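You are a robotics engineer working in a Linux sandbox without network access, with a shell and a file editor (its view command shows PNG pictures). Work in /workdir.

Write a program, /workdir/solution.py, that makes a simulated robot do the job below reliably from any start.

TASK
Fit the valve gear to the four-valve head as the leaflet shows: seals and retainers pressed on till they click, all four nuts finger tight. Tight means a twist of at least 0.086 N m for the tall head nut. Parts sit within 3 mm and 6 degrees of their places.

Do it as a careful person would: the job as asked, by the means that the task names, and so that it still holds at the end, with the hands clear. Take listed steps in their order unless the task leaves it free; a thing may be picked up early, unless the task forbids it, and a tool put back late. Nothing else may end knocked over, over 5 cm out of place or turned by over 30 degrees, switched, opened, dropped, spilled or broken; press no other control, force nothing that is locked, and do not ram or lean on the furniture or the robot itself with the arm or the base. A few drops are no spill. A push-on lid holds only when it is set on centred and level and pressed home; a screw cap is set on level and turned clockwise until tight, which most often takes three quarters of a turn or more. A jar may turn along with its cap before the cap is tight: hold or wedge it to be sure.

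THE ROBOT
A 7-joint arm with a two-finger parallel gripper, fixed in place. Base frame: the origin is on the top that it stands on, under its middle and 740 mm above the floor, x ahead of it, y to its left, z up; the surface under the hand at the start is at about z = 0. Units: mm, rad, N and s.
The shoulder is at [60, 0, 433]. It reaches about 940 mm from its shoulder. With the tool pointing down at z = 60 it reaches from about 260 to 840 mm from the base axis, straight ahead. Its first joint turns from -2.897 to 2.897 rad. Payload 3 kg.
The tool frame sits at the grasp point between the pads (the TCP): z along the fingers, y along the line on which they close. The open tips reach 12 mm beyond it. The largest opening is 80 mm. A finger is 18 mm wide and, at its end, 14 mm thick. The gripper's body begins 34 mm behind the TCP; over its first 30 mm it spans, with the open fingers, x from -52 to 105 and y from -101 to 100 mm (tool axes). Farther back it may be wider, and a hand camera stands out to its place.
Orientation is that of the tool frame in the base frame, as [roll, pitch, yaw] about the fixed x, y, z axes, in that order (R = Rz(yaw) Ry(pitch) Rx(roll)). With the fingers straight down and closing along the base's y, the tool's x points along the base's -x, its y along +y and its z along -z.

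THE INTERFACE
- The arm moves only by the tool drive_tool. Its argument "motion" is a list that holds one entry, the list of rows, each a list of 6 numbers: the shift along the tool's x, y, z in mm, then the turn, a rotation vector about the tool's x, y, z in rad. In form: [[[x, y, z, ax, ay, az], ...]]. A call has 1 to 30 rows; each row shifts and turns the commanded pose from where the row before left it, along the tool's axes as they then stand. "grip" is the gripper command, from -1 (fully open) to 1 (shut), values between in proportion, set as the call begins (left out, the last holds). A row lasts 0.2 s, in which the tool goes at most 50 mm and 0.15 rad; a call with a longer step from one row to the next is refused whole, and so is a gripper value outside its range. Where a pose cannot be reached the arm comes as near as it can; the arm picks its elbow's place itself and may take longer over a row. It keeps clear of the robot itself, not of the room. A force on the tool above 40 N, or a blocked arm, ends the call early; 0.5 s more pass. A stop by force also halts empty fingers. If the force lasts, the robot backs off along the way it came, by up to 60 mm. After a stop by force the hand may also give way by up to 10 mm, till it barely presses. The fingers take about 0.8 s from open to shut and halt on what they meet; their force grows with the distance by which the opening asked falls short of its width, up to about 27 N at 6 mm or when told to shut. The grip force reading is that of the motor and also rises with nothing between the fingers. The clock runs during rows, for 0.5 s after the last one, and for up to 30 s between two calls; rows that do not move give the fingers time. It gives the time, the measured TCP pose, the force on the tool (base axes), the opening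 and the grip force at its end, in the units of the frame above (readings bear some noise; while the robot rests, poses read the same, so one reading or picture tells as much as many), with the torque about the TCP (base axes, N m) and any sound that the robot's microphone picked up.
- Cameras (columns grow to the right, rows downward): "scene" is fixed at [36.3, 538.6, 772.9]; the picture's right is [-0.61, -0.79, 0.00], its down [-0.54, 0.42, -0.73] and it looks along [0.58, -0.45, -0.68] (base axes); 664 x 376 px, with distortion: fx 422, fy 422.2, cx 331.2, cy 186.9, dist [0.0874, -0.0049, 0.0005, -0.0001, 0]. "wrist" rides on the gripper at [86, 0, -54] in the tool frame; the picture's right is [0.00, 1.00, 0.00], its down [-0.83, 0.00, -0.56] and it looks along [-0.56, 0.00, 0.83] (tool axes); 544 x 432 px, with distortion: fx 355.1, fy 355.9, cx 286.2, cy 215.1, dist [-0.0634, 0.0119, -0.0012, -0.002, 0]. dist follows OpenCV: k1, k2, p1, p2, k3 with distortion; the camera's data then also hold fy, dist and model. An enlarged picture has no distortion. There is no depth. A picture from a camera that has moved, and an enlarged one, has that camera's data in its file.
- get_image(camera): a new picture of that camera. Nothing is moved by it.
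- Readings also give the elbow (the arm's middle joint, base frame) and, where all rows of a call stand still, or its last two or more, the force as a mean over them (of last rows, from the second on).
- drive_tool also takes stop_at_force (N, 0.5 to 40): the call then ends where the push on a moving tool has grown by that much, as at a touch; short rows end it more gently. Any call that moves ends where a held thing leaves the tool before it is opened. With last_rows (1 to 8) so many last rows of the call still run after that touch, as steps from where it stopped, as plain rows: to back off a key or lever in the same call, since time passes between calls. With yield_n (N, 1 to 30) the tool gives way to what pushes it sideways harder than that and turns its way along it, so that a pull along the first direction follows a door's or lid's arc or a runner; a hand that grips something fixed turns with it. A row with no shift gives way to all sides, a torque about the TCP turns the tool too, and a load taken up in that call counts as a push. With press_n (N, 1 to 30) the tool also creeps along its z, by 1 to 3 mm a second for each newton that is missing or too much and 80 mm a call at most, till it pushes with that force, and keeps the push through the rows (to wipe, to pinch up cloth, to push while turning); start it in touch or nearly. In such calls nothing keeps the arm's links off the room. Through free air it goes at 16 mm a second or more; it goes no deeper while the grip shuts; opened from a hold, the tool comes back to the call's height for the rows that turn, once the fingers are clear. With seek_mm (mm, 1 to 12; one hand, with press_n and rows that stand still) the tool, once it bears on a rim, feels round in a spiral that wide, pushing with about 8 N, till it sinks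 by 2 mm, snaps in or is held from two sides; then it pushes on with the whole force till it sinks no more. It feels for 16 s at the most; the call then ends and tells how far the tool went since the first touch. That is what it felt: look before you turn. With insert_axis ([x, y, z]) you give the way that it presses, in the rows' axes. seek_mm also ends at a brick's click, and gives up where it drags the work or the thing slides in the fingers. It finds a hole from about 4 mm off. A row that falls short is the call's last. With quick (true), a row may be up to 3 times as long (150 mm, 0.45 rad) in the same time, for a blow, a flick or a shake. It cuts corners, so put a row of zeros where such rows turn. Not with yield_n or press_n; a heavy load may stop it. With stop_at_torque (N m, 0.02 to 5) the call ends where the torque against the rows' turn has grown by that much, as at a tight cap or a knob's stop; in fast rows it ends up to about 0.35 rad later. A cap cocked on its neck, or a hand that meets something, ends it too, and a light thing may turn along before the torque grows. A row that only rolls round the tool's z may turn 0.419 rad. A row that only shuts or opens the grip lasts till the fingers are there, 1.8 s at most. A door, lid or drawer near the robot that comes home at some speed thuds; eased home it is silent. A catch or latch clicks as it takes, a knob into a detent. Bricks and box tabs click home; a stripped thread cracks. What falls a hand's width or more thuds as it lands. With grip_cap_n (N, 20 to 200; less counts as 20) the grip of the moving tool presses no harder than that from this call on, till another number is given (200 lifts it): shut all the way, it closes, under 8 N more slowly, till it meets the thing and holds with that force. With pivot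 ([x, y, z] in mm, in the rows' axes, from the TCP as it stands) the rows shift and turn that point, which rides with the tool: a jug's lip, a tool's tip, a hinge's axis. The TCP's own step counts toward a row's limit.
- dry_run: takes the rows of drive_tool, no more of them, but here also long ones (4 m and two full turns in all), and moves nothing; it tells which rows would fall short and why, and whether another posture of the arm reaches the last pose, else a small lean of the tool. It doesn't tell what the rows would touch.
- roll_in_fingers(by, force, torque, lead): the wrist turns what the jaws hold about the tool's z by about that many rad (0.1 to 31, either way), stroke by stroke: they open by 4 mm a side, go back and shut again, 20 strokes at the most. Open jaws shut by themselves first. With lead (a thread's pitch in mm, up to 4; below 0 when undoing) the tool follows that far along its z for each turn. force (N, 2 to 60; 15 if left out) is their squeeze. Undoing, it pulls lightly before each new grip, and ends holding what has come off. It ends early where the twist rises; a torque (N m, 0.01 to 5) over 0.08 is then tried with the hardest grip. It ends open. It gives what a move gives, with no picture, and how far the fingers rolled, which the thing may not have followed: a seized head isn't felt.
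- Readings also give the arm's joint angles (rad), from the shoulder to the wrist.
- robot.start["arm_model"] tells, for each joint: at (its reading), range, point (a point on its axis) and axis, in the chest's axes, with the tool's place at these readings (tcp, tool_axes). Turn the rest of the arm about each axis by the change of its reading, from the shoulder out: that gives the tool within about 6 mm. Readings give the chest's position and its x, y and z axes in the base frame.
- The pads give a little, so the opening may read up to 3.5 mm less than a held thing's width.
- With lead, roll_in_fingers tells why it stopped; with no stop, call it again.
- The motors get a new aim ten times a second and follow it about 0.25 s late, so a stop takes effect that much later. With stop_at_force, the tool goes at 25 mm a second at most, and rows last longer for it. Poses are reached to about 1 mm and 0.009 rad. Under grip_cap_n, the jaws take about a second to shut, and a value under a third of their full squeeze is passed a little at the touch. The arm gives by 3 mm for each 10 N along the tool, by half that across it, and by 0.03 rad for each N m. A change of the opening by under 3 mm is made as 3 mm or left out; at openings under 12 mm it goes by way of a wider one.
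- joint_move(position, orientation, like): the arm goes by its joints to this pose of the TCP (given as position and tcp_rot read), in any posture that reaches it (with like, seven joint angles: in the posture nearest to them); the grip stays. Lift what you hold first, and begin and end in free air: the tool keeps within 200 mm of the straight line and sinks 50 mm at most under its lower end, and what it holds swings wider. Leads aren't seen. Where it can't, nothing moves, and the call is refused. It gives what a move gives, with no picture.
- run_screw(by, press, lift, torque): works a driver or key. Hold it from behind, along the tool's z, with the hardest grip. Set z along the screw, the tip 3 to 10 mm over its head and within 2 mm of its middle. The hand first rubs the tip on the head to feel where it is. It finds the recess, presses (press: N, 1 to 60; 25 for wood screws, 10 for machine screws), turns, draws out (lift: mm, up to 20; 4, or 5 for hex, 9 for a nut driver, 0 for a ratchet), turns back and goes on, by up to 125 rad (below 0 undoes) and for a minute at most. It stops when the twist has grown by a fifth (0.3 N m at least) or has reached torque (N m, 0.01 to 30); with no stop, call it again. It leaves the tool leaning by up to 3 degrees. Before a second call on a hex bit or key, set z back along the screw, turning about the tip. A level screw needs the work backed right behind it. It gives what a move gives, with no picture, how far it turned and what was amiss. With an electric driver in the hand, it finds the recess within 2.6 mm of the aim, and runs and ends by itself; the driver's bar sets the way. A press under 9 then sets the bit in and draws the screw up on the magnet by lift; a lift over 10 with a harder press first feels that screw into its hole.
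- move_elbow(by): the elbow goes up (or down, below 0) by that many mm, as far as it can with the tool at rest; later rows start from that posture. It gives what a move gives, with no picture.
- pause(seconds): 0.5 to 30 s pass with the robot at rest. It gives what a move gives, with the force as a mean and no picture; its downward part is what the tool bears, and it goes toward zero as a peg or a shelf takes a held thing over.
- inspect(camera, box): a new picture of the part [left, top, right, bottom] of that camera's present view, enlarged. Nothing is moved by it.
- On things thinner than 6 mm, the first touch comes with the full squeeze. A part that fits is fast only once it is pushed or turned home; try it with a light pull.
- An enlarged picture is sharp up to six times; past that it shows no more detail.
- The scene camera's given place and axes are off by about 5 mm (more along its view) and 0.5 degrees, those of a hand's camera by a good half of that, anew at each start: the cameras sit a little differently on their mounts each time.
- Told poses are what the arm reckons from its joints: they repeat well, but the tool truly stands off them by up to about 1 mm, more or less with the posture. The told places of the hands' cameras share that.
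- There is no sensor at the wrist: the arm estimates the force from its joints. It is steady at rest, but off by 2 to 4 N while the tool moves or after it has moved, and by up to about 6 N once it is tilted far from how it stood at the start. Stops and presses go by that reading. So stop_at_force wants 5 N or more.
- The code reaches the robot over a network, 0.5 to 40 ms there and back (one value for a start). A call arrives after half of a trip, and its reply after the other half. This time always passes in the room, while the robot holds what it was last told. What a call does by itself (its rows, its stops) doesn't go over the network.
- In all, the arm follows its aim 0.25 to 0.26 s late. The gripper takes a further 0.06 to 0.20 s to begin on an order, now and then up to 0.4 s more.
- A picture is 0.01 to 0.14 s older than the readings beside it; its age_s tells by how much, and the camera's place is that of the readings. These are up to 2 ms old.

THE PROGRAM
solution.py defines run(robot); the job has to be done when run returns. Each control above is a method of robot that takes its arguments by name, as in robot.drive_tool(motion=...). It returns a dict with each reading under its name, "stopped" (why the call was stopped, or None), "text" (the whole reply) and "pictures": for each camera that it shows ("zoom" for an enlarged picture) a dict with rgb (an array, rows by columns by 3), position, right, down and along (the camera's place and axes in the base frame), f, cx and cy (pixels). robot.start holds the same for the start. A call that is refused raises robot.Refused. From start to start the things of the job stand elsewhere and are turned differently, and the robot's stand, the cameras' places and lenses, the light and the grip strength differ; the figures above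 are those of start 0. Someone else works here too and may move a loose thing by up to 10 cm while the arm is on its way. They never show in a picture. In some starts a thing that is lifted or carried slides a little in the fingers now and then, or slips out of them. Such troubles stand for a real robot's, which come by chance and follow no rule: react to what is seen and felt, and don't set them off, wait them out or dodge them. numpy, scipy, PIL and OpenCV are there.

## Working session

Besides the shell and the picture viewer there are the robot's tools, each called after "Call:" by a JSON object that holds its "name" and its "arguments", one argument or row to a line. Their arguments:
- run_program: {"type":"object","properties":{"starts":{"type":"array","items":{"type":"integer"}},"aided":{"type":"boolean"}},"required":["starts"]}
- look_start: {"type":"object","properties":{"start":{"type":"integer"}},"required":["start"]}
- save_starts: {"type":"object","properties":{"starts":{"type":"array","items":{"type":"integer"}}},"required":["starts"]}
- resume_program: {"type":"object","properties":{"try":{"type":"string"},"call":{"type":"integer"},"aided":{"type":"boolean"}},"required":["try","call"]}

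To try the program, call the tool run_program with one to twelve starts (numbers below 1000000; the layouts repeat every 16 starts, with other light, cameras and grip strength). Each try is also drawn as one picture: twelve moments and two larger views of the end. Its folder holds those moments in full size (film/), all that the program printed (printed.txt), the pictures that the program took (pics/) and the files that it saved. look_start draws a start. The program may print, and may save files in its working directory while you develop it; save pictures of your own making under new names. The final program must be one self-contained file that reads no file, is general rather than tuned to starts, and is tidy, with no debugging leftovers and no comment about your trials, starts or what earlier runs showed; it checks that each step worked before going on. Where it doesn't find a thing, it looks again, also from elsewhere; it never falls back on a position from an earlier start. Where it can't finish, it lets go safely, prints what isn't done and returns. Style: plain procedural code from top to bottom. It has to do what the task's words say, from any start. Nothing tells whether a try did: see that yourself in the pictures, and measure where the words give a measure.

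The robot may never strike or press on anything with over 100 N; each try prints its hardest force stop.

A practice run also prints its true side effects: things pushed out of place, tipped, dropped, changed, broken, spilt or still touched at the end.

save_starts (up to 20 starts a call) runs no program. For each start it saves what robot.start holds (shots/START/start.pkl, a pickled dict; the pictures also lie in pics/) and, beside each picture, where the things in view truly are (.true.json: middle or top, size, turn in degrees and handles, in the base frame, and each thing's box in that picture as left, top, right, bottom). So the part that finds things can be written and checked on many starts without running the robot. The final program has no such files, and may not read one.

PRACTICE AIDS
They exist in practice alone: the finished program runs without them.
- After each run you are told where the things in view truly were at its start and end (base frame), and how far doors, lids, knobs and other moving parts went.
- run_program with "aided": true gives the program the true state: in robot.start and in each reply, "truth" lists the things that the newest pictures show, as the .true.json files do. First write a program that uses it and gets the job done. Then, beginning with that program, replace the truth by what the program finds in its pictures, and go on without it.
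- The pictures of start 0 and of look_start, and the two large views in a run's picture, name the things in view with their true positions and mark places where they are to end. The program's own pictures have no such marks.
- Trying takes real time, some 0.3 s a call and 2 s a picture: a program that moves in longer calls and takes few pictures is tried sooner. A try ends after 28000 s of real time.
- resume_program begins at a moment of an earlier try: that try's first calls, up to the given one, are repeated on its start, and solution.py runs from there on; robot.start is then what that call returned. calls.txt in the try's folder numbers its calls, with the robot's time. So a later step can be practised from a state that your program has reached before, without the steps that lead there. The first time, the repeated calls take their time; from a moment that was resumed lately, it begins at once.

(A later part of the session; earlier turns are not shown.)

```bash
cd /workdir && wc -l src/*.py && cat src/60_grasp.py
```

```text
  255 src/10_shapes.py
  164 src/20_vision.py
  183 src/30_robot.py
   67 src/40_scene.py
  139 src/45_ways.py
  312 src/50_parts.py
  392 src/60_grasp.py
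  305 src/70_fit.py
 1817 total
# ---------------------------------------------------------------- taking parts and setting them down

# For fitting: the height of the finger tips over the part's origin, the width there, and the headings in the part's frame.
# The camshaft is held between its gear and the flange next to it, so that the fingers stay clear of the valves.
ROUND = range(0, 360, 10)
GRIPS = dict(seal=(-3.5, 13, ROUND), spring=(3, 23, ROUND), retainer=(2.2, 13, ROUND), dowel=(3, 12, ROUND),
             nut=(-2, 13, range(0, 360, 60)), camshaft=(11.7, 26.8, (0, 180)), carrier=(30.5, 17.1, (90, 270)))
CRADLE = shift(150, 35, 34.7)  # the camshaft on its pegs, in the board's frame
TILTS = np.radians([-32, -25, -20, -15, -10, -5, 0, 5, 10, 15, 20, 25, 30, 35, 40, 45, 50])


def clasp(point, heading, tilt, x, z):
    """The tool in a part's frame, holding it so that this point of it is at x, z between the pads."""
    return facing(point, np.radians(heading), np.radians(tilt)) @ shift(-x, 0, -z)


def fitting_grips(kind, rolls=range(-24, 25, 6)):
    """The grips by which a part goes into its seat. A grip is the tool's pose in the part's frame, a width and a price."""
    tips, width, headings = GRIPS[kind]
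    if kind == 'camshaft':
        return [(clasp((0, -45.6, 0), h, t, 0, 12 + tips), width, 0) for h in headings for t in rolls]
    return [(clasp((0, 0, tips), h, 0, 0, 12), width, 0) for h in headings]


def cradled(T):
    return apart(T, S['board'] @ CRADLE) < 6


def turning_grips(kind, T):
    """Square grips by which a part can be moved to a better place or turned over."""
    if kind == 'camshaft':
        at_end, across = (4, 7) if cradled(T) else (7, 4)  # a finger on either side keeps it from rolling away
        return ([(H, width, at_end) for H, width, _ in fitting_grips(kind, range(0, 360, 5))]
                + [(spin('y', a) @ clasp((0, 0, 0), h, t, 0, z), 26, across) for a in np.radians(range(0, 360, 10))
                   for h in (90, 270) for t in range(-50, 51, 5) for z in (4, 7, 10)])
    if kind == 'carrier':
        return [(clasp((0, 0, 34), h, t, 0, z), *((17.1, 4) if h % 180 else (55.4, 4.5)))
                for h in (0, 90, 180, 270) for t in range(-50, 51, 5) for z in (7, 9)]
    half, radius = SMALL[kind]
    up, out = T[2, :3], []
    F = spin('z', np.arctan2(up[1], up[0]) if np.hypot(*up[:2]) > 0.05 else 0) @ shift(z=-1.25 * (kind == 'retainer'))
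    across, endwise = (F, 2 * radius + 1.5 * (kind == 'nut'), range(0, 360, 15)), (F @ spin('x', np.pi / 2), 2 * half, (0, 180))
    offsets = [(shift(-x, 0, -z), 4 + 0.01 * x ** 2 + 0.05 * z) for x in (-4, -2, 0, 2, 4) for z in (5, 7, 9)]
    for E, width, headings in (across, endwise):
        for H in (E @ clasp((0, 0, 0), h, t, 0, 0) for h in headings for t in range(0, 360, 5)):
            if up @ H[:3, 2] < -0.62 and abs(up @ H[:3, 1]) < 0.45:
                out += [(H @ offset, width, price) for offset, price in offsets]
    return out


def freeing_grips(kind, T):
    """Grips from any side and with less room to spare, for a small part that has to be got out of a tight place."""
    ends, out = [np.split(corners, 2) for _, corners in MODELS[kind]['solids']], []
    points = np.concatenate([np.linspace(a, b, int(abs(b - a)[0, 2] / 1.3) + 2).reshape(-1, 3) for a, b in ends])
    offsets = np.array([(x, 0, z) for x in range(-9, 10, 3) for z in (6, 8, *range(10, 18))])
    for tool in (facing(T[:3, 3], h, t) for h in np.radians(range(0, 360, 10)) for t in np.radians(range(-50, 51, 10))):
        for H in (inverse(T) @ tool @ spin('x', lean) for lean in (-0.4, -0.2, 0, 0.2, 0.4)):
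            x, y, z = np.moveaxis(points @ H[:3, :3] + offsets[:, None], 2, 0)
            depth = np.minimum(np.minimum(8.77 - abs(x), 12 - z), (17.8 - abs(x) - z) * 0.71)  # inside the pads' outline
            sides = np.where(depth > -0.7, [y, -y], -99)
            extent = sides.max(2)
            touching = sides > extent[..., None] - 0.5
            hold = (touching * depth).max(2).min(0)
            contacts = (touching * (x + 1j * z)).sum(2) / touching.sum(2)
            width, centre = extent.sum(0), (extent[0] - extent[1]) / 2
            price = 6 + 6 / np.maximum(hold, 0.1) + 0.2 * abs(contacts[0] - contacts[1]) + 0.3 * abs(width - 2 * min(SMALL[kind]))
            out += [(H @ pose((0, centre[i], 0) - offsets[i]), round(width[i]) - 3, price[i])
                    for i in np.flatnonzero((hold > 0.8) & (width > 10))]
    return out


def opening(width):
    return min(width + 8, 80)


def rate(thing, grips, price):
    """The price of each grip, with what it takes to reach it and how near it comes to other things."""
    T, (tools, widths, own_price) = thing['T'], map(np.array, zip(*grips))
    tools = T @ tools
    price = np.where(tools[:, 2, 2] < -0.62, price + own_price + 6 * tools[:, 2, 1] ** 2, np.inf)
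    if thing['kind'] == 'camshaft' and not cradled(T):
        price += 10 * (1 - tools[:, 2, 2] ** 2)
    for failed in thing['failed']:
        price += 3.0 * (np.sum(tools[:, :3, :3] * failed[:3, :3], (1, 2)) > 2.9)
    others, own = obstacles(thing), relief(shapes(thing['kind'], T), T[:3, 3], 260, 1, 0.3, 0)[0]
    for margin, spacing, fine in ((0, 30, np.inf), (0, 2.5, np.inf), (0.7, 2.5, 3), (2, 2.5, 2), (4, 2.5, 0.8), (7, 2.5, 0.3)):
        heights, corner, cell = relief(others, T[:3, 3], 260, 1, margin, min(margin + 0.3, 1.0))
        chart = np.maximum(heights, own), corner, cell
        for width in set(widths[np.isfinite(price)]):
            i = np.flatnonzero(np.isfinite(price) & (widths == width))
            price[i[headroom(chart, tools[i], hand_points(opening(width), spacing)) <= 0]] += fine
        i = np.flatnonzero(np.isfinite(price))
        if spacing == 30 and len(i):
            _, first, same = np.unique(tools[i, :3, :3].reshape(-1, 9).round(2), axis=0, return_index=True, return_inverse=True)
            reach, over = (reachable(shift(z=z) @ tools[i[first]])[1] for z in (0, 45))
            price[i] += (reach + 0.3 * np.minimum(over, 5))[same.ravel()]
        elif len(i):
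            price[price > price.min() + min(fine, 6) + 0.1] = np.inf
    return price


def outcomes(kind, grips):
    """For each grip the best way to set the part down: how much remains to be done then, and the tool's tilt."""
    G = inverse(np.array([grip[0] for grip in grips]))
    corners, hand, left = corners_of(kind)[::3], hand_points(30, 30), []
    for tilt in TILTS:
        up = facing((0, 0, 0), 0, tilt)[2]
        row = up @ G
        drop = (row[:, :3] @ corners.T).min(1) + row[:, 3] - (hand @ up[:3]).min() + 1
        lean = np.degrees(np.arccos(np.clip(row[:, 2], -1, 1)))
        if kind in ('spring', 'dowel'):
            lean = np.minimum(lean, 180 - lean)
        if kind == 'camshaft':
            todo = lean / 40 + (row[:, 1] / 0.1) ** 2 + tilt ** 2
        else:
            rests = ((0, 35, 0), (129, 12, 4), (180, 15, 7)) if kind == 'retainer' else ((0, 14, 0), (90, 12, 4), (180, 14, 7))
            todo = np.min([more + ((lean - at) / within) ** 2 for at, within, more in rests], 0)
        left.append(todo + (np.maximum(drop, 0) / 2.5) ** 2 + 0.3 * tilt ** 2)
    return np.min(left, 0), TILTS[np.argmin(left, 0)]


def approach(kind, seat, G):
    """Of the turns of a held part in its seat that leave room for the fingers, the easiest: its price and the part's pose."""
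    turns = (0,) if kind == 'camshaft' else (0, np.pi)
    if kind in SMALL:
        heading = dict(dowel=-25, nut=78 if seat[0, 3] * seat[1, 3] > 0 else -18).get(kind, 90)
        turns = np.radians((heading, heading + 180)) - np.arctan2(-G[0, 1], -G[0, 0])
    seats = np.array([seat @ spin('z', a) for a in turns])
    tools = S['head'] @ seats @ inverse(G)
    price = reachable(shift(z=30) @ tools)[1] + (kind == 'nut') * np.minimum(reachable(tools @ spin('z', 1.1))[1], 99)
    return price.min(), seats[price.argmin()]


def plan(thing, seat):
    """How to take a part: straight to its seat if it can be, else to a free place where it will stand better."""
    kind, T = thing['kind'], thing['T']
    if kind in ('spring', 'dowel') and T[2, 2] < 0:
        T = thing['T'] = T @ spin('x', np.pi)
    way = dict(price=np.inf)
    if seat is not None:
        grips, price = fitting_grips(kind), 0.0
        if kind == 'camshaft':
            price = np.array([approach(kind, seat, inverse(H))[0] + 3 * (1 + H[2, 2]) for H, _, _ in grips])
        price = rate(thing, grips, price)
        H, width, _ = grips[price.argmin()]
        way = dict(price=price.min(), H=H, width=width, direct=True, tilt=0.0)
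    for source, worth_trying in ((turning_grips, 4), (freeing_grips, 11 if kind in SMALL else np.inf)):
        if way['price'] > worth_trying:
            grips = source(kind, T)
            left, tilts = outcomes(kind, grips)
            price = rate(thing, grips, left)
            H, width, _ = grips[price.argmin()]
            if price.min() < way['price']:
                way = dict(price=price.min(), H=H, width=width, direct=False, tilt=tilts[price.argmin()])
    return way if np.isfinite(way['price']) else None


def closeup(thing, radius):
    kind = thing['kind']
    span = 2 * radius + (30 if kind == 'spring' else 20 if kind in SMALL else 115)
    return screened(photo(middle(kind, thing['T']), span), thing)


def examine(thing):
    """Look closely at a part, from a second side if need be. If it isn't there, it is forgotten and counts as lost."""
    kind, T, radius = thing['kind'], thing['T'], 25 if thing['tries'] else 14
    unlike, by = (0, 0, -1), 0.15
    for _ in range(2):
        if view(middle(kind, T), 170 if kind in SMALL else 240, unlike=unlike, by=by):
            pic = closeup(thing, radius)
            worth, share, seen = identify(kind, T[:3, 3], [pic], radius, [T])
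            save('ex_%s_%d' % (kind, share * 100), pic, [(MODELS[kind], seen)]); log('  examine', kind, round(worth), round(share, 2), seen[:3, 3], (seen - T)[:3, 3], round(np.degrees(angle(seen[:3, 2], (0, 0, 1)))))  #D
            if share > SURE[kind]:
                thing.update(T=seen, pic=pic, share=max(share, thing['share']))
                return True
            unlike = pic['T'][:3, 2]
        by = 0.6
    refute(thing)
    return False


def refute(thing):
    forget(thing)
    S['refuted'].append((thing['kind'], thing['T']))
    S['lost'][thing['kind']] = thing['T'][:3, 3]


def alike(kind, T, near):
    """Of the poses that look the same as T, the nearest to the given one."""
    count = dict(carrier=2, nut=6).get(kind, 360)
    turns = np.outer(np.arange(count) * 2 * np.pi / count, (0, 0, 1))
    if kind == 'camshaft':
        turns = np.outer(np.linspace(-0.1, 0.1, 21), (0, 1, 0))
    flips = [np.eye(4)] + [spin('x', np.pi)] * (kind in ('spring', 'dowel'))
    options = np.concatenate([(T @ F)[:3, :3] @ twist(turns) for F in flips])
    return pose(T[:3, 3], options[np.sum(options * near[:3, :3], (1, 2)).argmax()])


def aim_at(thing, seat):
    """Plan a grip and check the part's place from just above it. The plan comes back, or None."""
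    kind = thing['kind']
    for _ in range(3):
        way = plan(thing, seat)
        thing['blocked'] = way is None
        if way is None:
            log('  BLOCKED')  #D
            return None
        log('  plan', round(way['price'], 2), 'width', way['width'], 'tool z', (thing['T'] @ way['H'])[:3, 2], 'G', inverse(way['H'])[:3, 3], 'direct' if way['direct'] else 'set %d' % np.degrees(way['tilt']))  #D
        tool = thing['T'] @ way['H']
        if not travel(shift(z=28) @ tool, opening(way['width'])):
            break
        pics = [closeup(thing, 10), thing['pic']]
        T = refined(kind, identify(kind, thing['T'][:3, 3], pics, 6, [thing['T']])[2], pics[:1])
        share = support(kind, T, pics[:1])
        save('hov_%s_%d' % (kind, share * 100), pics[0], [(MODELS[kind], T)]); log('  hover', round(share, 2), T[:3, 3] - thing['T'][:3, 3], round(np.degrees(angle(T[:3, 2], (0, 0, 1)))))  #D
        if share < SURE[kind] - 0.08:
            break
        thing['T'] = alike(kind, T, thing['T'])
        if apart(thing['T'] @ way['H'], tool) < 2 and askew(thing['T'] @ way['H'], tool) < 0.06:
            return way
    log('  AIM FAILED')  #D
    thing['failed'].append(tool)
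    return None


def draw_out(corners):
    """Draw a held part with these corners sideways from under the robot's stand, whose top overhangs the bench."""
    sides = STAND[0][0][:4]
    ways = 20 - (corners @ sides[:, :3].T - sides[:, 3]).min(0)
    if ways.min() > 0:
        log('  draw out', ways)  #D
        drive(pose(sides[ways.argmin(), :3] * ways.min()) @ S['aim'], step=5, stop_at_force=12)


def take(thing, seat):
    """Pick a part up. False if it isn't in the hand afterwards."""
    thing['blocked'] = False
    way = examine(thing) and aim_at(thing, seat)
    if not way:
        return False
    kind, goal, width = thing['kind'], thing['T'] @ way['H'], way['width']
    if drive(shift(z=20) @ goal, step=5, stop_at_force=10):
        settle(goal, step=3, stop_at_force=10)
    G, squeeze = inverse(way['H']), 5 if kind == 'seal' else 0
    G[[0, 2], 3] = (inverse(S['tool']) @ thing['T'])[[0, 2], 3]
    log('  miss', vec(inverse(goal) @ S['tool']))  #D
    if apart(S['tool'], goal) < 2.5:
        jaws(squeeze)
        log('  gap', S['gap'], 'of', width); S['lifted'] = S['t']  #D
        if max(squeeze + 2, (width - 7) * way['direct']) < S['gap'] < width + 6:
            S['held'] = {**thing, **way, 'G': G, 'empty': squeeze + 1.5}
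            if rise(goal[2, 3] + 14, 4, stop_at_force=18) or not S['held']:
                forget(thing)
                if S['held']:
                    draw_out(corners_of(kind, S['tool'] @ G))
                return S['held'] is not None
        let_go(opening(width))
    log('  TAKE FAILED')  #D
    thing['failed'].append(goal)
    rise(goal[2, 3] + 35)
    return False


def pushes(thing):
    """Ways to push a part into the open with one finger, each with its price, the tool's pose behind it and its shift."""
    T, corners, hand, others = thing['T'], corners_of(thing['kind'], thing['T']), hand_points(80, 2.5), obstacles(thing)
    low, top, upper = corners[:, 2].min(), corners[:, 2].max(), hand[hand[:, 2] < -10]
    tight, roomy = (relief(others, T[:3, 3], 380, 1, margin, 1) for margin in (0.5, 3))
    at_tips = relief([s for s in others if s is not STAND[0]] + shapes(thing['kind'], T), T[:3, 3], 380, 1, 0.5, 1)
    room = (cv2.distanceTransform((tight[0] < top + 30).astype(np.uint8), cv2.DIST_L2, 5), *tight[1:])
    for d in level(circle(1, n=24), 0):
        track = np.array([pose(k * d) for k in range(15, 131, 5)])
        clear = (headroom(tight, track, corners + (0, 0, 2.5)) > 0) & [on_table(T[:3, 3] + 1.5 * U[:3, 3]) for U in track]
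        track, behind = track[:np.argmin([*clear, False])], T[:3, 3] + d * ((corners - T[:3, 3]) @ d).min()
        tips = np.array([pose((*(behind - b * d)[:2], z)) for b in range(4, 26, 3) for z in np.linspace(low + 5, top - 1, 3)])
        turns = [facing((0, 0, 0), np.arctan2(d[1], d[0]) + k * np.pi / 2, tilt) @ spin('x', lean) @ shift(0, side * 47, -12)
                 for k in range(4) for tilt in TILTS for lean in (-0.3, -0.15, 0, 0.15, 0.3) for side in (-1, 1)]
        tools = (tips[:, None] @ turns).reshape(-1, 4, 4)
        for chart, points in ((at_tips, hand[::60]), (tight, upper[::60]), (at_tips, hand), (tight, upper), (tight, hand - (0, 0, 25))):
            tools = tools[headroom(chart, tools, points) > 0]
        tools = tools[np.argsort(tools[:, 2, 3] + 20 * tools[:, 2, 2])[:150]]
        if len(tools) and len(track):
            count = np.cumprod([headroom(tight, U @ tools, hand) > 0 for U in track], 0).sum(0)
            moves = track[count - 1]
            price = reachable(tools)[1] + reachable(moves @ tools)[1] + 2 * (headroom(roomy, tools, upper) < 0)
            price += (tools[:, 2, 3] - low) / 10 + np.maximum(above(room, (moves @ T)[:, :3, 3] * (1, 1, 0)), -110) / 10
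            yield from (way for way, n in zip(zip(price, tools, moves), count) if n and np.isfinite(way[0]))


def shove(thing):
    """Push a part that no grip reaches to a roomier place. False if there is no way to."""
    _, tool, move = min(pushes(thing), key=lambda way: way[0], default=(0, None, None))
    log('  shove', tool is not None and (move[:3, 3], vec(tool)))  #D
    if tool is None or not travel(shift(z=15) @ tool @ shift(z=-25), 80):
        return False
    if drive(tool @ shift(z=-25), step=15) and drive(tool, step=3, stop_at_force=8):
        drive(move @ tool, step=5, stop_at_force=12)
        thing.update(T=pose((S['tool'] - tool)[:3, 3] * (1, 1, 0)) @ thing['T'], failed=[])
        drive(pose(-4 * unit(move[:3, 3])) @ S['aim'])
    drive(S['aim'] @ shift(z=-25), step=10)
    rise(S['aim'][2, 3] + 20)
    return True


def cradle_place(held):
    """A tool pose that lays the camshaft on its pegs with the lobes as far up as can be, or None."""
    rolls = np.radians(np.tile(range(-180, 180, 5), 2))
    poses = S['board'] @ CRADLE @ np.array([spin('z', np.pi * (k >= 72)) @ spin('y', a) for k, a in enumerate(rolls)])
    tools, centre = poses @ inverse(held['G']), poses[0, :3, 3]
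    Q, price = reachable(tools)
    price += 1.5 * np.abs(rolls) + 6 * tools[:, 2, 1] ** 2 + 0.2 * np.abs(Q - S['joints']).max(1)
    free = headroom(relief(obstacles(), centre, 300, 2, 6, 3), tools, hand_points(opening(held['width']), 5)) > 0
    free &= headroom(relief(loose_shapes(), centre, 100, 2, 3, 0), poses, surface(MODELS['shaft']['solids'], 5)) > 0
    price[~free | (tools[:, 2, 2] > -0.62)] = np.inf
    return tools[price.argmin()] if np.isfinite(price.min()) else None


def free_place(held):
    """A tool pose that sets the held part on a clear part of the board, off the table's edge and easy to take again."""
    kind, G, head, here = held['kind'], held['G'], S['head'][:2, 3], S['tool'][:2, 3]
    big, upright = kind not in SMALL, facing((0, 0, 0), 0, held['tilt'])
    corners = np.concatenate([corners for _, corners in shapes(kind, G)])
    height = -min(apply(upright, corners)[:, 2].min(), apply(upright, hand_points(30, 30))[:, 2].min() - 1)
    spot = np.array([(x, y, BOARD_TOP) for x in range(-300, 301, 15) for y in range(-110, 96, 15)], float)
    places, edge = apply(S['board'], spot), np.minimum(349 - np.abs(spot[:, 0]), 139 - np.abs(spot[:, 1] + 10))
    heights, corner, cell = relief(obstacles(), head, 420, 3, 1, 0)
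    room = cv2.distanceTransform((heights < BOARD_TOP + 2).astype(np.uint8), cv2.DIST_L2, 5) * cell
    room = -above((room, corner, cell), places * (1, 1, 0))
    price = np.maximum((100 if big else 65) - np.minimum(room, edge + 15), 0) / 12
    price += (np.maximum(np.abs(np.hypot(places[:, 0] - 60, places[:, 1]) - 480) - 90, 0) / 70) ** 2
    price += (np.linalg.norm(places[:, :2] - here, axis=1) + np.linalg.norm(places[:, :2] - head, axis=1)) / 400
    price += 2.0 * ((places[:, :2] - head) @ (here - head) < -1500) + np.maximum(-spot[:, 1], 0) / 60
    price += [sum(1.5 * (np.linalg.norm(p - q) < 50) for q in S['used']) for p in places]
    chosen = []
    for i in np.argsort(price):
        if room[i] > (66 if big else 24) and edge[i] > (60 if big else 20) and len(chosen) < 20:
            chosen += [i] * all(np.linalg.norm(places[i] - places[j]) > 25 for j in chosen)
    if not chosen:
        return None
    turns = [spin('z', a) @ upright for a in np.radians(np.arange(0, 360, 15))]
    tools = np.array([pose(places[i] + (*-(R @ G)[:2, 3], height)) @ R for i in chosen for R in turns])
    Q, ease = reachable(tools)
    price = np.repeat(price[chosen], len(turns)) + ease + 0.2 * np.abs(Q - S['joints']).max(1)
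    chart, hand = relief(obstacles(), head, 600, 2, 6, 0.5), hand_points(opening(held['width']), 5)
    price[headroom(chart, tools, hand) < 0] = np.inf
    if kind == 'camshaft':
        price += 3 * np.abs((inverse(S['board']) @ tools @ G)[:, 0, 1])  # so that it would roll along the board, not off it
    again = []
    for T in tools @ G:
        axis = np.arctan2(T[1, 2], T[0, 2])
        if big:
            again.append([T @ H for H, _, _ in fitting_grips(kind, (-12, 12))])
        else:
            tilts = (0.85, -0.55) if abs(T[2, 2]) < 0.8 else (0, 0)
            again.append([facing(T[:3, 3] + (0, 0, 15), axis + k * np.pi, tilt) for k, tilt in enumerate(tilts)])
    again = np.reshape(again, (-1, 4, 4))
    awkward = (headroom(chart, again, hand) < 0) | (again[:, 2, 2] > -0.62)
    price += np.minimum(reachable(again)[1] + 3 * awkward, 4).reshape(len(tools), -1).min(1)
    return tools[price.argmin()] if np.isfinite(price.min()) else None


def let_go(gap):
    S['held'] = None
    jaws(gap)


def set_down():
    """Put the held part on a free place and let go of it. The part comes back as a loose thing, or None if it was lost."""
    held = S['held']
    for again in range(3):
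        goal = cradle_place(held) if held['kind'] == 'camshaft' and not again else None
        goal = free_place(held) if goal is None else goal
        log('  place', goal is not None and vec(inverse(S['head']) @ goal @ held['G']))  #D
        if goal is not None and travel(shift(z=15) @ goal) or not S['held']:
            break
        S['used'].append((S['tool'] if goal is None else goal @ held['G'])[:3, 3])
    else:
        goal = None
    if not S['held']:
        return None
    if goal is None:
        drive(pose((*S['aim'][:2, 3], 15), S['aim'][:3, :3]), step=3, stop_at_force=8)
    else:
        drive(shift(z=-1) @ goal, step=3, stop_at_force=8)
    thing = add(held['kind'], S['tool'] @ held['G'], tries=held['tries'] + 1)
    S['lost'].pop(held['kind'], None)
    S['used'].append(thing['T'][:3, 3])
    let_go(opening(held['width']))
    rise(S['aim'][2, 3] + 35, 10)
    return thing
```

```bash
cd /workdir && cat src/70_fit.py && cat exp/seal.py && cat dev/t_cradle.py
```

```text
# ---------------------------------------------------------------- fitting parts to the head

SEATS = ([(kind, shift(*at, z)) for kind, z in (('seal', 82.2), ('spring', 83.3), ('retainer', 104)) for at in STEMS]
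         + [('camshaft', shift(z=BEARING_TOP))] + [('dowel', shift(*at, 92)) for at in STUDS[:2]]
         + [('carrier', shift(z=BEARING_TOP))] + [('nut', shift(*at, 120)) for at in STUDS])
# The heights over its seat of a part just before it meets the head, and of the part where the fingers let go of it.
ENTRY = dict(seal=(37, 32), spring=(46, 0), retainer=(14, 0.7), camshaft=(24, 0), dowel=(39, 11.3), carrier=(34.5, 0),
             nut=(11, 7.9))
# For a push with the finger tips: their gap, the height of the part's top over its origin, and how far the arm may give.
PUSH = dict(seal=(7, 6, 19), spring=(15, 17, 0), retainer=(8, 6, 19), dowel=(9, 8.2, 13), carrier=(8, 40, 10))
RELEASE = dict(seal=20, spring=30, retainer=20, camshaft=34, dowel=15.5, carrier=24, nut=19)  # openings that fit in the head
CLICKS = ('seal', 'retainer')
FLAT = np.pi / 3
NUT_GRIP = 134.5  # the tool's height in the head's frame while it turns a nut
TIGHT = 0.15  # N m


def locate_head():
    """Bring the head's pose up to date from where the camera is; it has some play on its board."""
    pic = photo(apply(S['head'], (0, 0, 85)), 190)
    pic['screens'] += fitted_shapes()
    if S['held']:
        pic['screens'] += shapes(S['held']['kind'], pic['tool'] @ S['held']['G'])
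    for radius, turns in ((4, (0,)), (30, (-0.08, -0.04, 0, 0.04, 0.08))):
        guesses = [pose((*S['head'][:2, 3], HEAD_LIFT)) @ spin('z', bearing(S['head']) + a) for a in turns]
        _, share, T = search(MODELS['head'], guesses, [pic], radius, [1.5, 1, 0.6, 0.4, 0.3, 0.3], keep=2,
                             freedom=(3, 3, 0.01, 1e-5, 1e-5, 0.01))
        log('  head', round(share, 2), vec(inverse(S['head']) @ T)[[0, 1, 5]]); save('head_%d' % (share * 100), pic, [(MODELS['head'], T)])  #D
        if share > 0.55:
            S['head'] = T
            if apart(T, S['board']) > 4 or askew(T, S['board']) > 0.04:
                S['board'] = shift(z=-HEAD_LIFT) @ T
            return True
    return False


def steady():
    """Look at how the part sits in the fingers. False if it has slid or can't be made out."""
    held = S['held']
    kind, G, M = held['kind'], held['G'], MODELS[held['kind']]
    pic = photo(middle(kind, S['tool'] @ G), 50 if kind in SMALL else 135)
    tool, squash, fits = pic['tool'], np.diag([1, 0.73 if kind == 'seal' else 1, 1, 1]), []
    for z in (0, -2.5, 2.5, 5):
        T = fit(M, tool @ shift(z=z) @ squash @ G, [pic], [1.5] + FINE, (0.7, 0.5, 0.7, 0.02, 0.08, 0.02), tool[:3, :3])
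        fits.append((np.divide(*agreement(M, T, [pic])) - 0.05 * (z != 0), inverse(tool) @ T))
    share, seen = max(fits, key=lambda c: c[0])
    save('in_%s_%d' % (kind, share * 100), pic, [(M, tool @ seen)])  #D
    seen = pose(seen[:3, 3], twist(rotvec((inverse(squash) @ seen)[:3, :3])))
    log('  inhand', round(share, 2), (seen - G)[:3, 3], np.degrees(rotvec(seen[:3, :3] @ G[:3, :3].T)))  #D
    if share < SURE[kind] - 0.05:
        return False
    held['G'] = seen
    axis = 1 if kind == 'camshaft' else 2
    if apart(seen, G) > (1.5 if kind in SMALL else 3) or angle(seen[:3, axis], G[:3, axis]) > 0.09 or seen[2, 2] > -0.86:
        return False
    if kind in SMALL:
        held['G'] = pose(seen[:3, 3], G[:3, :3])
    return True


def lower(goal, force, beyond=2.5):
    """Go straight down to a tool pose, feeling round for the way in where it sticks. How high the tool ends over it."""
    held = S['held']
    for radius in (1.0, 1.8, 0):
        drive(shift(z=-beyond) @ goal, step=3, stop_at_force=force)
        left = S['tool'][2, 3] - goal[2, 3]
        log('  lower', round(left, 1), 'F', round(S['force'], 1), 'miss', (S['tool'] - goal)[:2, 3])  #D
        if left < 1.7 or not radius or S['held'] is not held:
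            return left
        here = shift(z=left - 3) @ goal
        drive(*[shift(x, y) @ here for x, y in circle(radius, n=8)], here)


def push_home(kind, seat):
    """Push on a part's top with the finger tips, till it clicks if it should. False if it isn't felt in its seat."""
    (gap, top, hardest), entry = PUSH[kind], ENTRY[kind][0]
    heading, point = np.arctan2(-S['aim'][0, 1], S['aim'][1, 1]), apply(seat, (0, 0, top + 12))
    for again in range(3):
        if again:
            jaws(RELEASE[kind])
            rise(point[2] + entry + 10)
            locate_head()
        goal = facing(apply(S['head'], point), heading)
        settle(shift(z=entry if again else 6) @ goal, step=10, stop_at_force=10)
        jaws(gap)
        left = lower(goal, 9, 7)
        for give in range(7, hardest + 1, 3):
            if not -3 < left < 5.5 or not drive(shift(z=-give) @ goal, step=3):
                break
            left = S['tool'][2, 3] - goal[2, 3]
            log('  press', give, round(left, 1), 'F', round(S['force'], 1))  #D
            if S['clicked'] if kind in CLICKS else left < 0.9:
                break
        if S['clicked'] if kind in CLICKS else -3 < left < 1.7:
            return True
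        if again and left < -3:
            return False
    if kind in SMALL:
        S['jammed'] = left > 2.5
        S['doubts'] += [f'no click was heard from a {kind}'] * (kind in CLICKS and not S['jammed'])
    return kind in SMALL and not S['jammed']


def seen_in_seat(kind, seat, heights=(0,), turns=(0,)):
    """The pose in which a part shows at its seat, in the seat's frame, or None."""
    M, T = MODELS[kind], S['head'] @ seat
    pic = screened(photo(middle(kind, T) + (0, 0, np.mean(heights)), 45 if kind in SMALL else 140))
    freedom = (0.4, 0.4, 2, 0.005, 0.005, 0.2) if kind in SMALL else (1, 1, 3, 0.05, 0.05, 0.02)
    fits = [fit(M, T @ shift(z=z) @ spin('z', a), [pic], FINE, freedom, T[:3, :3]) for z in heights for a in turns]
    share, seen = max(((np.divide(*agreement(M, U, [pic])), U) for U in fits), key=lambda c: c[0])
    if kind == 'camshaft':
        _, share, seen = rolled(seen, [pic])
    log('  seen', round(share, 2), vec(inverse(T) @ seen)); save('seen_%s_%d' % (kind, share * 100), pic, [(M, seen)])  #D
    return inverse(T) @ seen if share > SURE[kind] else None


def nut_height(seat):
    seen = seen_in_seat('nut', seat, np.arange(0, 9, 1.3), np.radians((0, 15, 30, 45)))
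    return None if seen is None else seen[2, 3]


def tighten(start):
    """Roll a nut on in short strokes from this tool pose till the twist has risen twice running. False if it doesn't."""
    tight = 0
    for _ in range(50):
        reply = note(S['robot'].roll_in_fingers(by=1.04, force=15, torque=TIGHT, lead=1.5))
        log('    roll', round(S['tool'][2, 3], 1), S['gap'], reply['fingers rolled'], reply['strokes'], reply['stopped'])  #D
        S['aim'] = S['tool']
        if S['gap'] < 10:
            return False
        drive(start, turn=0.36)
        tight = tight + 1 if reply['stopped'] and 'twist' in reply['stopped'] else 0
        if tight == 2:
            return True
    return False


def screw_down(seat):
    """Run the nut down its stud a flat at a time, in the sector that the carrier leaves to the fingers, and tighten it."""
    start, lowest = S['aim'], apply(S['head'], (0, 0, NUT_GRIP))[2]
    drive(start @ spin('z', FLAT), turn=0.2)
    let_go(RELEASE['nut'])
    drive(start, turn=0.36)
    strokes, before = 8, 99
    for _ in range(8):
        for _ in range(strokes):
            start = shift(z=-min(0.25, start[2, 3] - lowest)) @ start
            drive(S['aim'], start @ spin('z', FLAT), turn=0.36, gap=0)
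            gripped = S['gap'] > 10
            if not gripped or S['force'] > 12: log('    stroke', S['gap'], round(S['force'], 1))  #D
            drive(S['aim'], start, turn=0.36, gap=RELEASE['nut'])
            if not gripped:
                return False
        height = nut_height(seat)
        if height is None or height < 1.5 or height > before - 0.2:
            break
        strokes, before = int(np.clip((height - 0.8) / 0.3, 1, 12)), height
    done = tighten(start) and (nut_height(seat) or 0) < 2.5
    S['jammed'] = not done and S['gap'] > 10
    return done


def retighten(seat):
    """Try a nut once more, now that the others pull on the carrier too. False if it isn't felt to be tight."""
    H = clasp((0, 0, NUT_GRIP - seat[2, 3]), 0, 0, 0, 0)
    grip = approach('nut', seat, inverse(H))[1] @ H
    if not (travel(shift(z=30) @ S['head'] @ grip, RELEASE['nut']) and locate_head()):
        return False
    start = S['head'] @ grip
    done = settle(shift(z=10) @ start) and drive(start, step=3, stop_at_force=8) and tighten(start)
    jaws(RELEASE['nut'])
    rise(start[2, 3] + 30, 10)
    return done


def insert(seat):
    """Bring the held part into its seat and check that it is there. False if it is still in the hand, or lost."""
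    held = S['held']
    kind, lenient, (entry, release) = held['kind'], held['tries'] > 5, ENTRY[held['kind']]
    turned = approach(kind, seat, held['G'])[1]
    if not (steady() or lenient) or not travel(shift(z=entry + 20) @ S['head'] @ turned @ inverse(held['G'])):
        return False
    if not locate_head() or not (steady() or lenient):
        return False
    goal, S['clicked'] = S['head'] @ turned @ inverse(held['G']), False
    settle(shift(z=entry) @ goal)
    if S['held']:
        left = lower(shift(z=release) @ goal, 10, 0 if kind in ('seal', 'dowel') else 2.5)
        if S['held'] and left > (2.5 if kind in ('nut', 'camshaft', 'carrier') else 5):
            rise(goal[2, 3] + entry + 15, 5)
            return False
    if kind == 'nut':
        if not S['held']:
            jaws(RELEASE[kind])
            drive(shift(z=release) @ goal, step=3, stop_at_force=8)
        done = screw_down(seat)
        jaws(RELEASE[kind])
    else:
        if S['held']:
            drive(shift(z=S['tool'][2, 3] - goal[2, 3]) @ goal)
        let_go(RELEASE[kind])
        done = kind in PUSH and (S['clicked'] and kind in CLICKS or push_home(kind, seat))
    rise(goal[2, 3] + entry + 20, 10)
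    if kind == 'camshaft':
        seen = seen_in_seat(kind, seat, (0, 4))
        done = seen is not None and np.linalg.norm(seen[:3, 3]) < 2 and askew(seen, np.eye(4)) < 0.08
    elif S['jammed'] and kind in PUSH:
        seen = seen_in_seat(kind, seat, (0, 3, 6))
        done = seen is not None and seen[2, 3] < 2.5
        S['jammed'] = not done
    S['lost'].pop(kind, None)
    if not done: log('  INSERT FAILED')  #D
    if not done and kind in SMALL:
        S['lost'][kind] = (S['head'] @ seat)[:3, 3]
    elif not done:
        add(kind, S['head'] @ seat, tries=held['tries'] + 1)
    return done


def neighbours(thing):
    others = sorted((other for other in S['things'] if other is not thing), key=lambda other: apart(other['T'], thing['T']))
    return [other for other in others[:4] if apart(other['T'], thing['T']) < 150]


def make_room(thing):
    """Free a part that no grip reaches: move the neighbour that is in the way, or else push the part itself."""
    log('MAKE ROOM')  #D
    others, culprits = neighbours(thing), []
    for other in others:
        forget(other)
        if not culprits and plan(thing, None):
            culprits.append(other)
        S['things'].append(other)
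    if any(take(other, None) for other in culprits) or not shove(thing) and any(take(other, None) for other in others):
        moved = set_down()
        if moved:
            examine(moved)


def fit_part(kind, seat):
    """Fetch a part of this kind, stand it the right way up if need be, and fit it."""
    thing = None
    for _ in range(25):
        while S['lost']:
            seek(*S['lost'].popitem())
        if not loose(kind):
            seek(kind)
        if not loose(kind):
            return False
        thing = thing or min(loose(kind), key=lambda t: t['tries'] - t['share'] + apart(t['T'], S['head']) / 1000
                             - 3 * (ground(t['T'][:3, 3]) > PLATE_TOP))
        if take(thing, seat):
            if S['held']['direct'] and insert(seat):
                S['fitted'].append((kind, seat))
                return True
            if S['jammed']:
                return False
            thing = set_down() if S['held'] else None
            continue
        thing['tries'] += 1
        if len(thing['failed']) > 4:
            refute(thing)
        elif thing['blocked'] and all(other['blocked'] for other in loose(kind)):
            make_room(thing)
        elif len(thing['failed']) == 2:
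            for other in neighbours(thing):
                examine(other)
        thing = None
    return False


def assemble():
    """Do the job. Why it can't be finished comes back, or None."""
    if not find_bench():
        return 'the head and its leaflet were not found'
    survey(list(COUNT))
    log('missing', {k: missing(k) for k in COUNT if missing(k)}); dump('survey')  #D
    for kind, seat in SEATS:
        log('=====', kind, seat[:3, 3])  #D
        if not fit_part(kind, seat):
            return f'a {kind} ' + ('is jammed' if S['jammed'] else 'could not be fitted' if loose(kind) else 'was not found')
        dump('s%02d' % (len(S['fitted']) - 1))  #D
    for kind, seat in SEATS[-COUNT['nut']:]:
        log('===== retighten', seat[:3, 3])  #D
        if not (retighten(seat) or retighten(seat)):
            S['doubts'].append('a nut could not be tried a second time')


def run(robot):
    begin(robot)
    try:
        trouble = assemble()
    except robot.Refused as refusal:
        trouble = f'the robot refused a call ({refusal})'
    if S['held']:
        set_down()
    rise(S['aim'][2, 3] + 60)
    jaws(80)
    left = [kind for kind, _ in SEATS[len(S['fitted']):]]
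    if left:
        print(f'Stopped because {trouble}. Not fitted:', ', '.join(f'{left.count(k)} x {k}' for k in COUNT if k in left))
    else:
        print('The valve gear is fitted and all four nuts are tight.')
    for doubt in S['doubts']:
        print(f'Not certain: {doubt}.')


_push_home = push_home
def push_home(kind, seat):
    if kind == 'seal':
        pic = photo(apply(S['head'] @ seat, (0, 0, 14)), 70); save('dropped', pic)
    return _push_home(kind, seat)

def run(robot):
    begin(robot)
    find_bench(); survey(list(COUNT)); dump('survey')
    for kind, seat in SEATS[:4] + SEATS[12:13]:
        log('=====', kind, seat[:3, 3])
        print(kind, fit_part(kind, seat), round(S['t']))
    thing = loose('carrier')[0]
    if np.hypot(*thing['T'][:2, 3]) < 330:
        log('===== carrier')
        if take(thing, None):
            examine(set_down())
    rise(200)
from off import *
import time
for run in sys.argv[1:]:
    state(run); t = loose('camshaft')[0]; seat = SEATS[12][1]; forget(t); S['things'] = [x for x in S['things'] if x['kind'] not in ('seal','spring','retainer')]
    S['fitted'] = SEATS[:12]; out = []
    for k in range(6):
        t['failed'] = []; t0 = time.time(); w = plan(t, seat); up = t['T'][2, :3]
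        if w is None: out.append('BLOCKED'); break
        tool = t['T'] @ w['H']
        out.append('roll %d %s p%.1f w%d tilt %d' % (np.degrees(np.arctan2(up[0], up[2])), 'C' if cradled(t['T']) else '-', w['price'], w['width'], np.degrees(np.arccos(-tool[2, 2]))))
        if w['direct']: out.append('direct'); break
        held = {**t, **w, 'G': inverse(w['H'])}; S['tool'] = tool; S['joints'] = postures(tool)[0][0]
        goal = cradle_place(held)
        if goal is None: out.append('NO CRADLE'); goal = free_place(held)
        t['T'] = goal @ held['G']; out[-1] += ' -> %d (%.0fs)' % (np.degrees(np.arccos(-goal[2, 2])), time.time() - t0)
    print(run, ' | '.join(out), flush=True)
```

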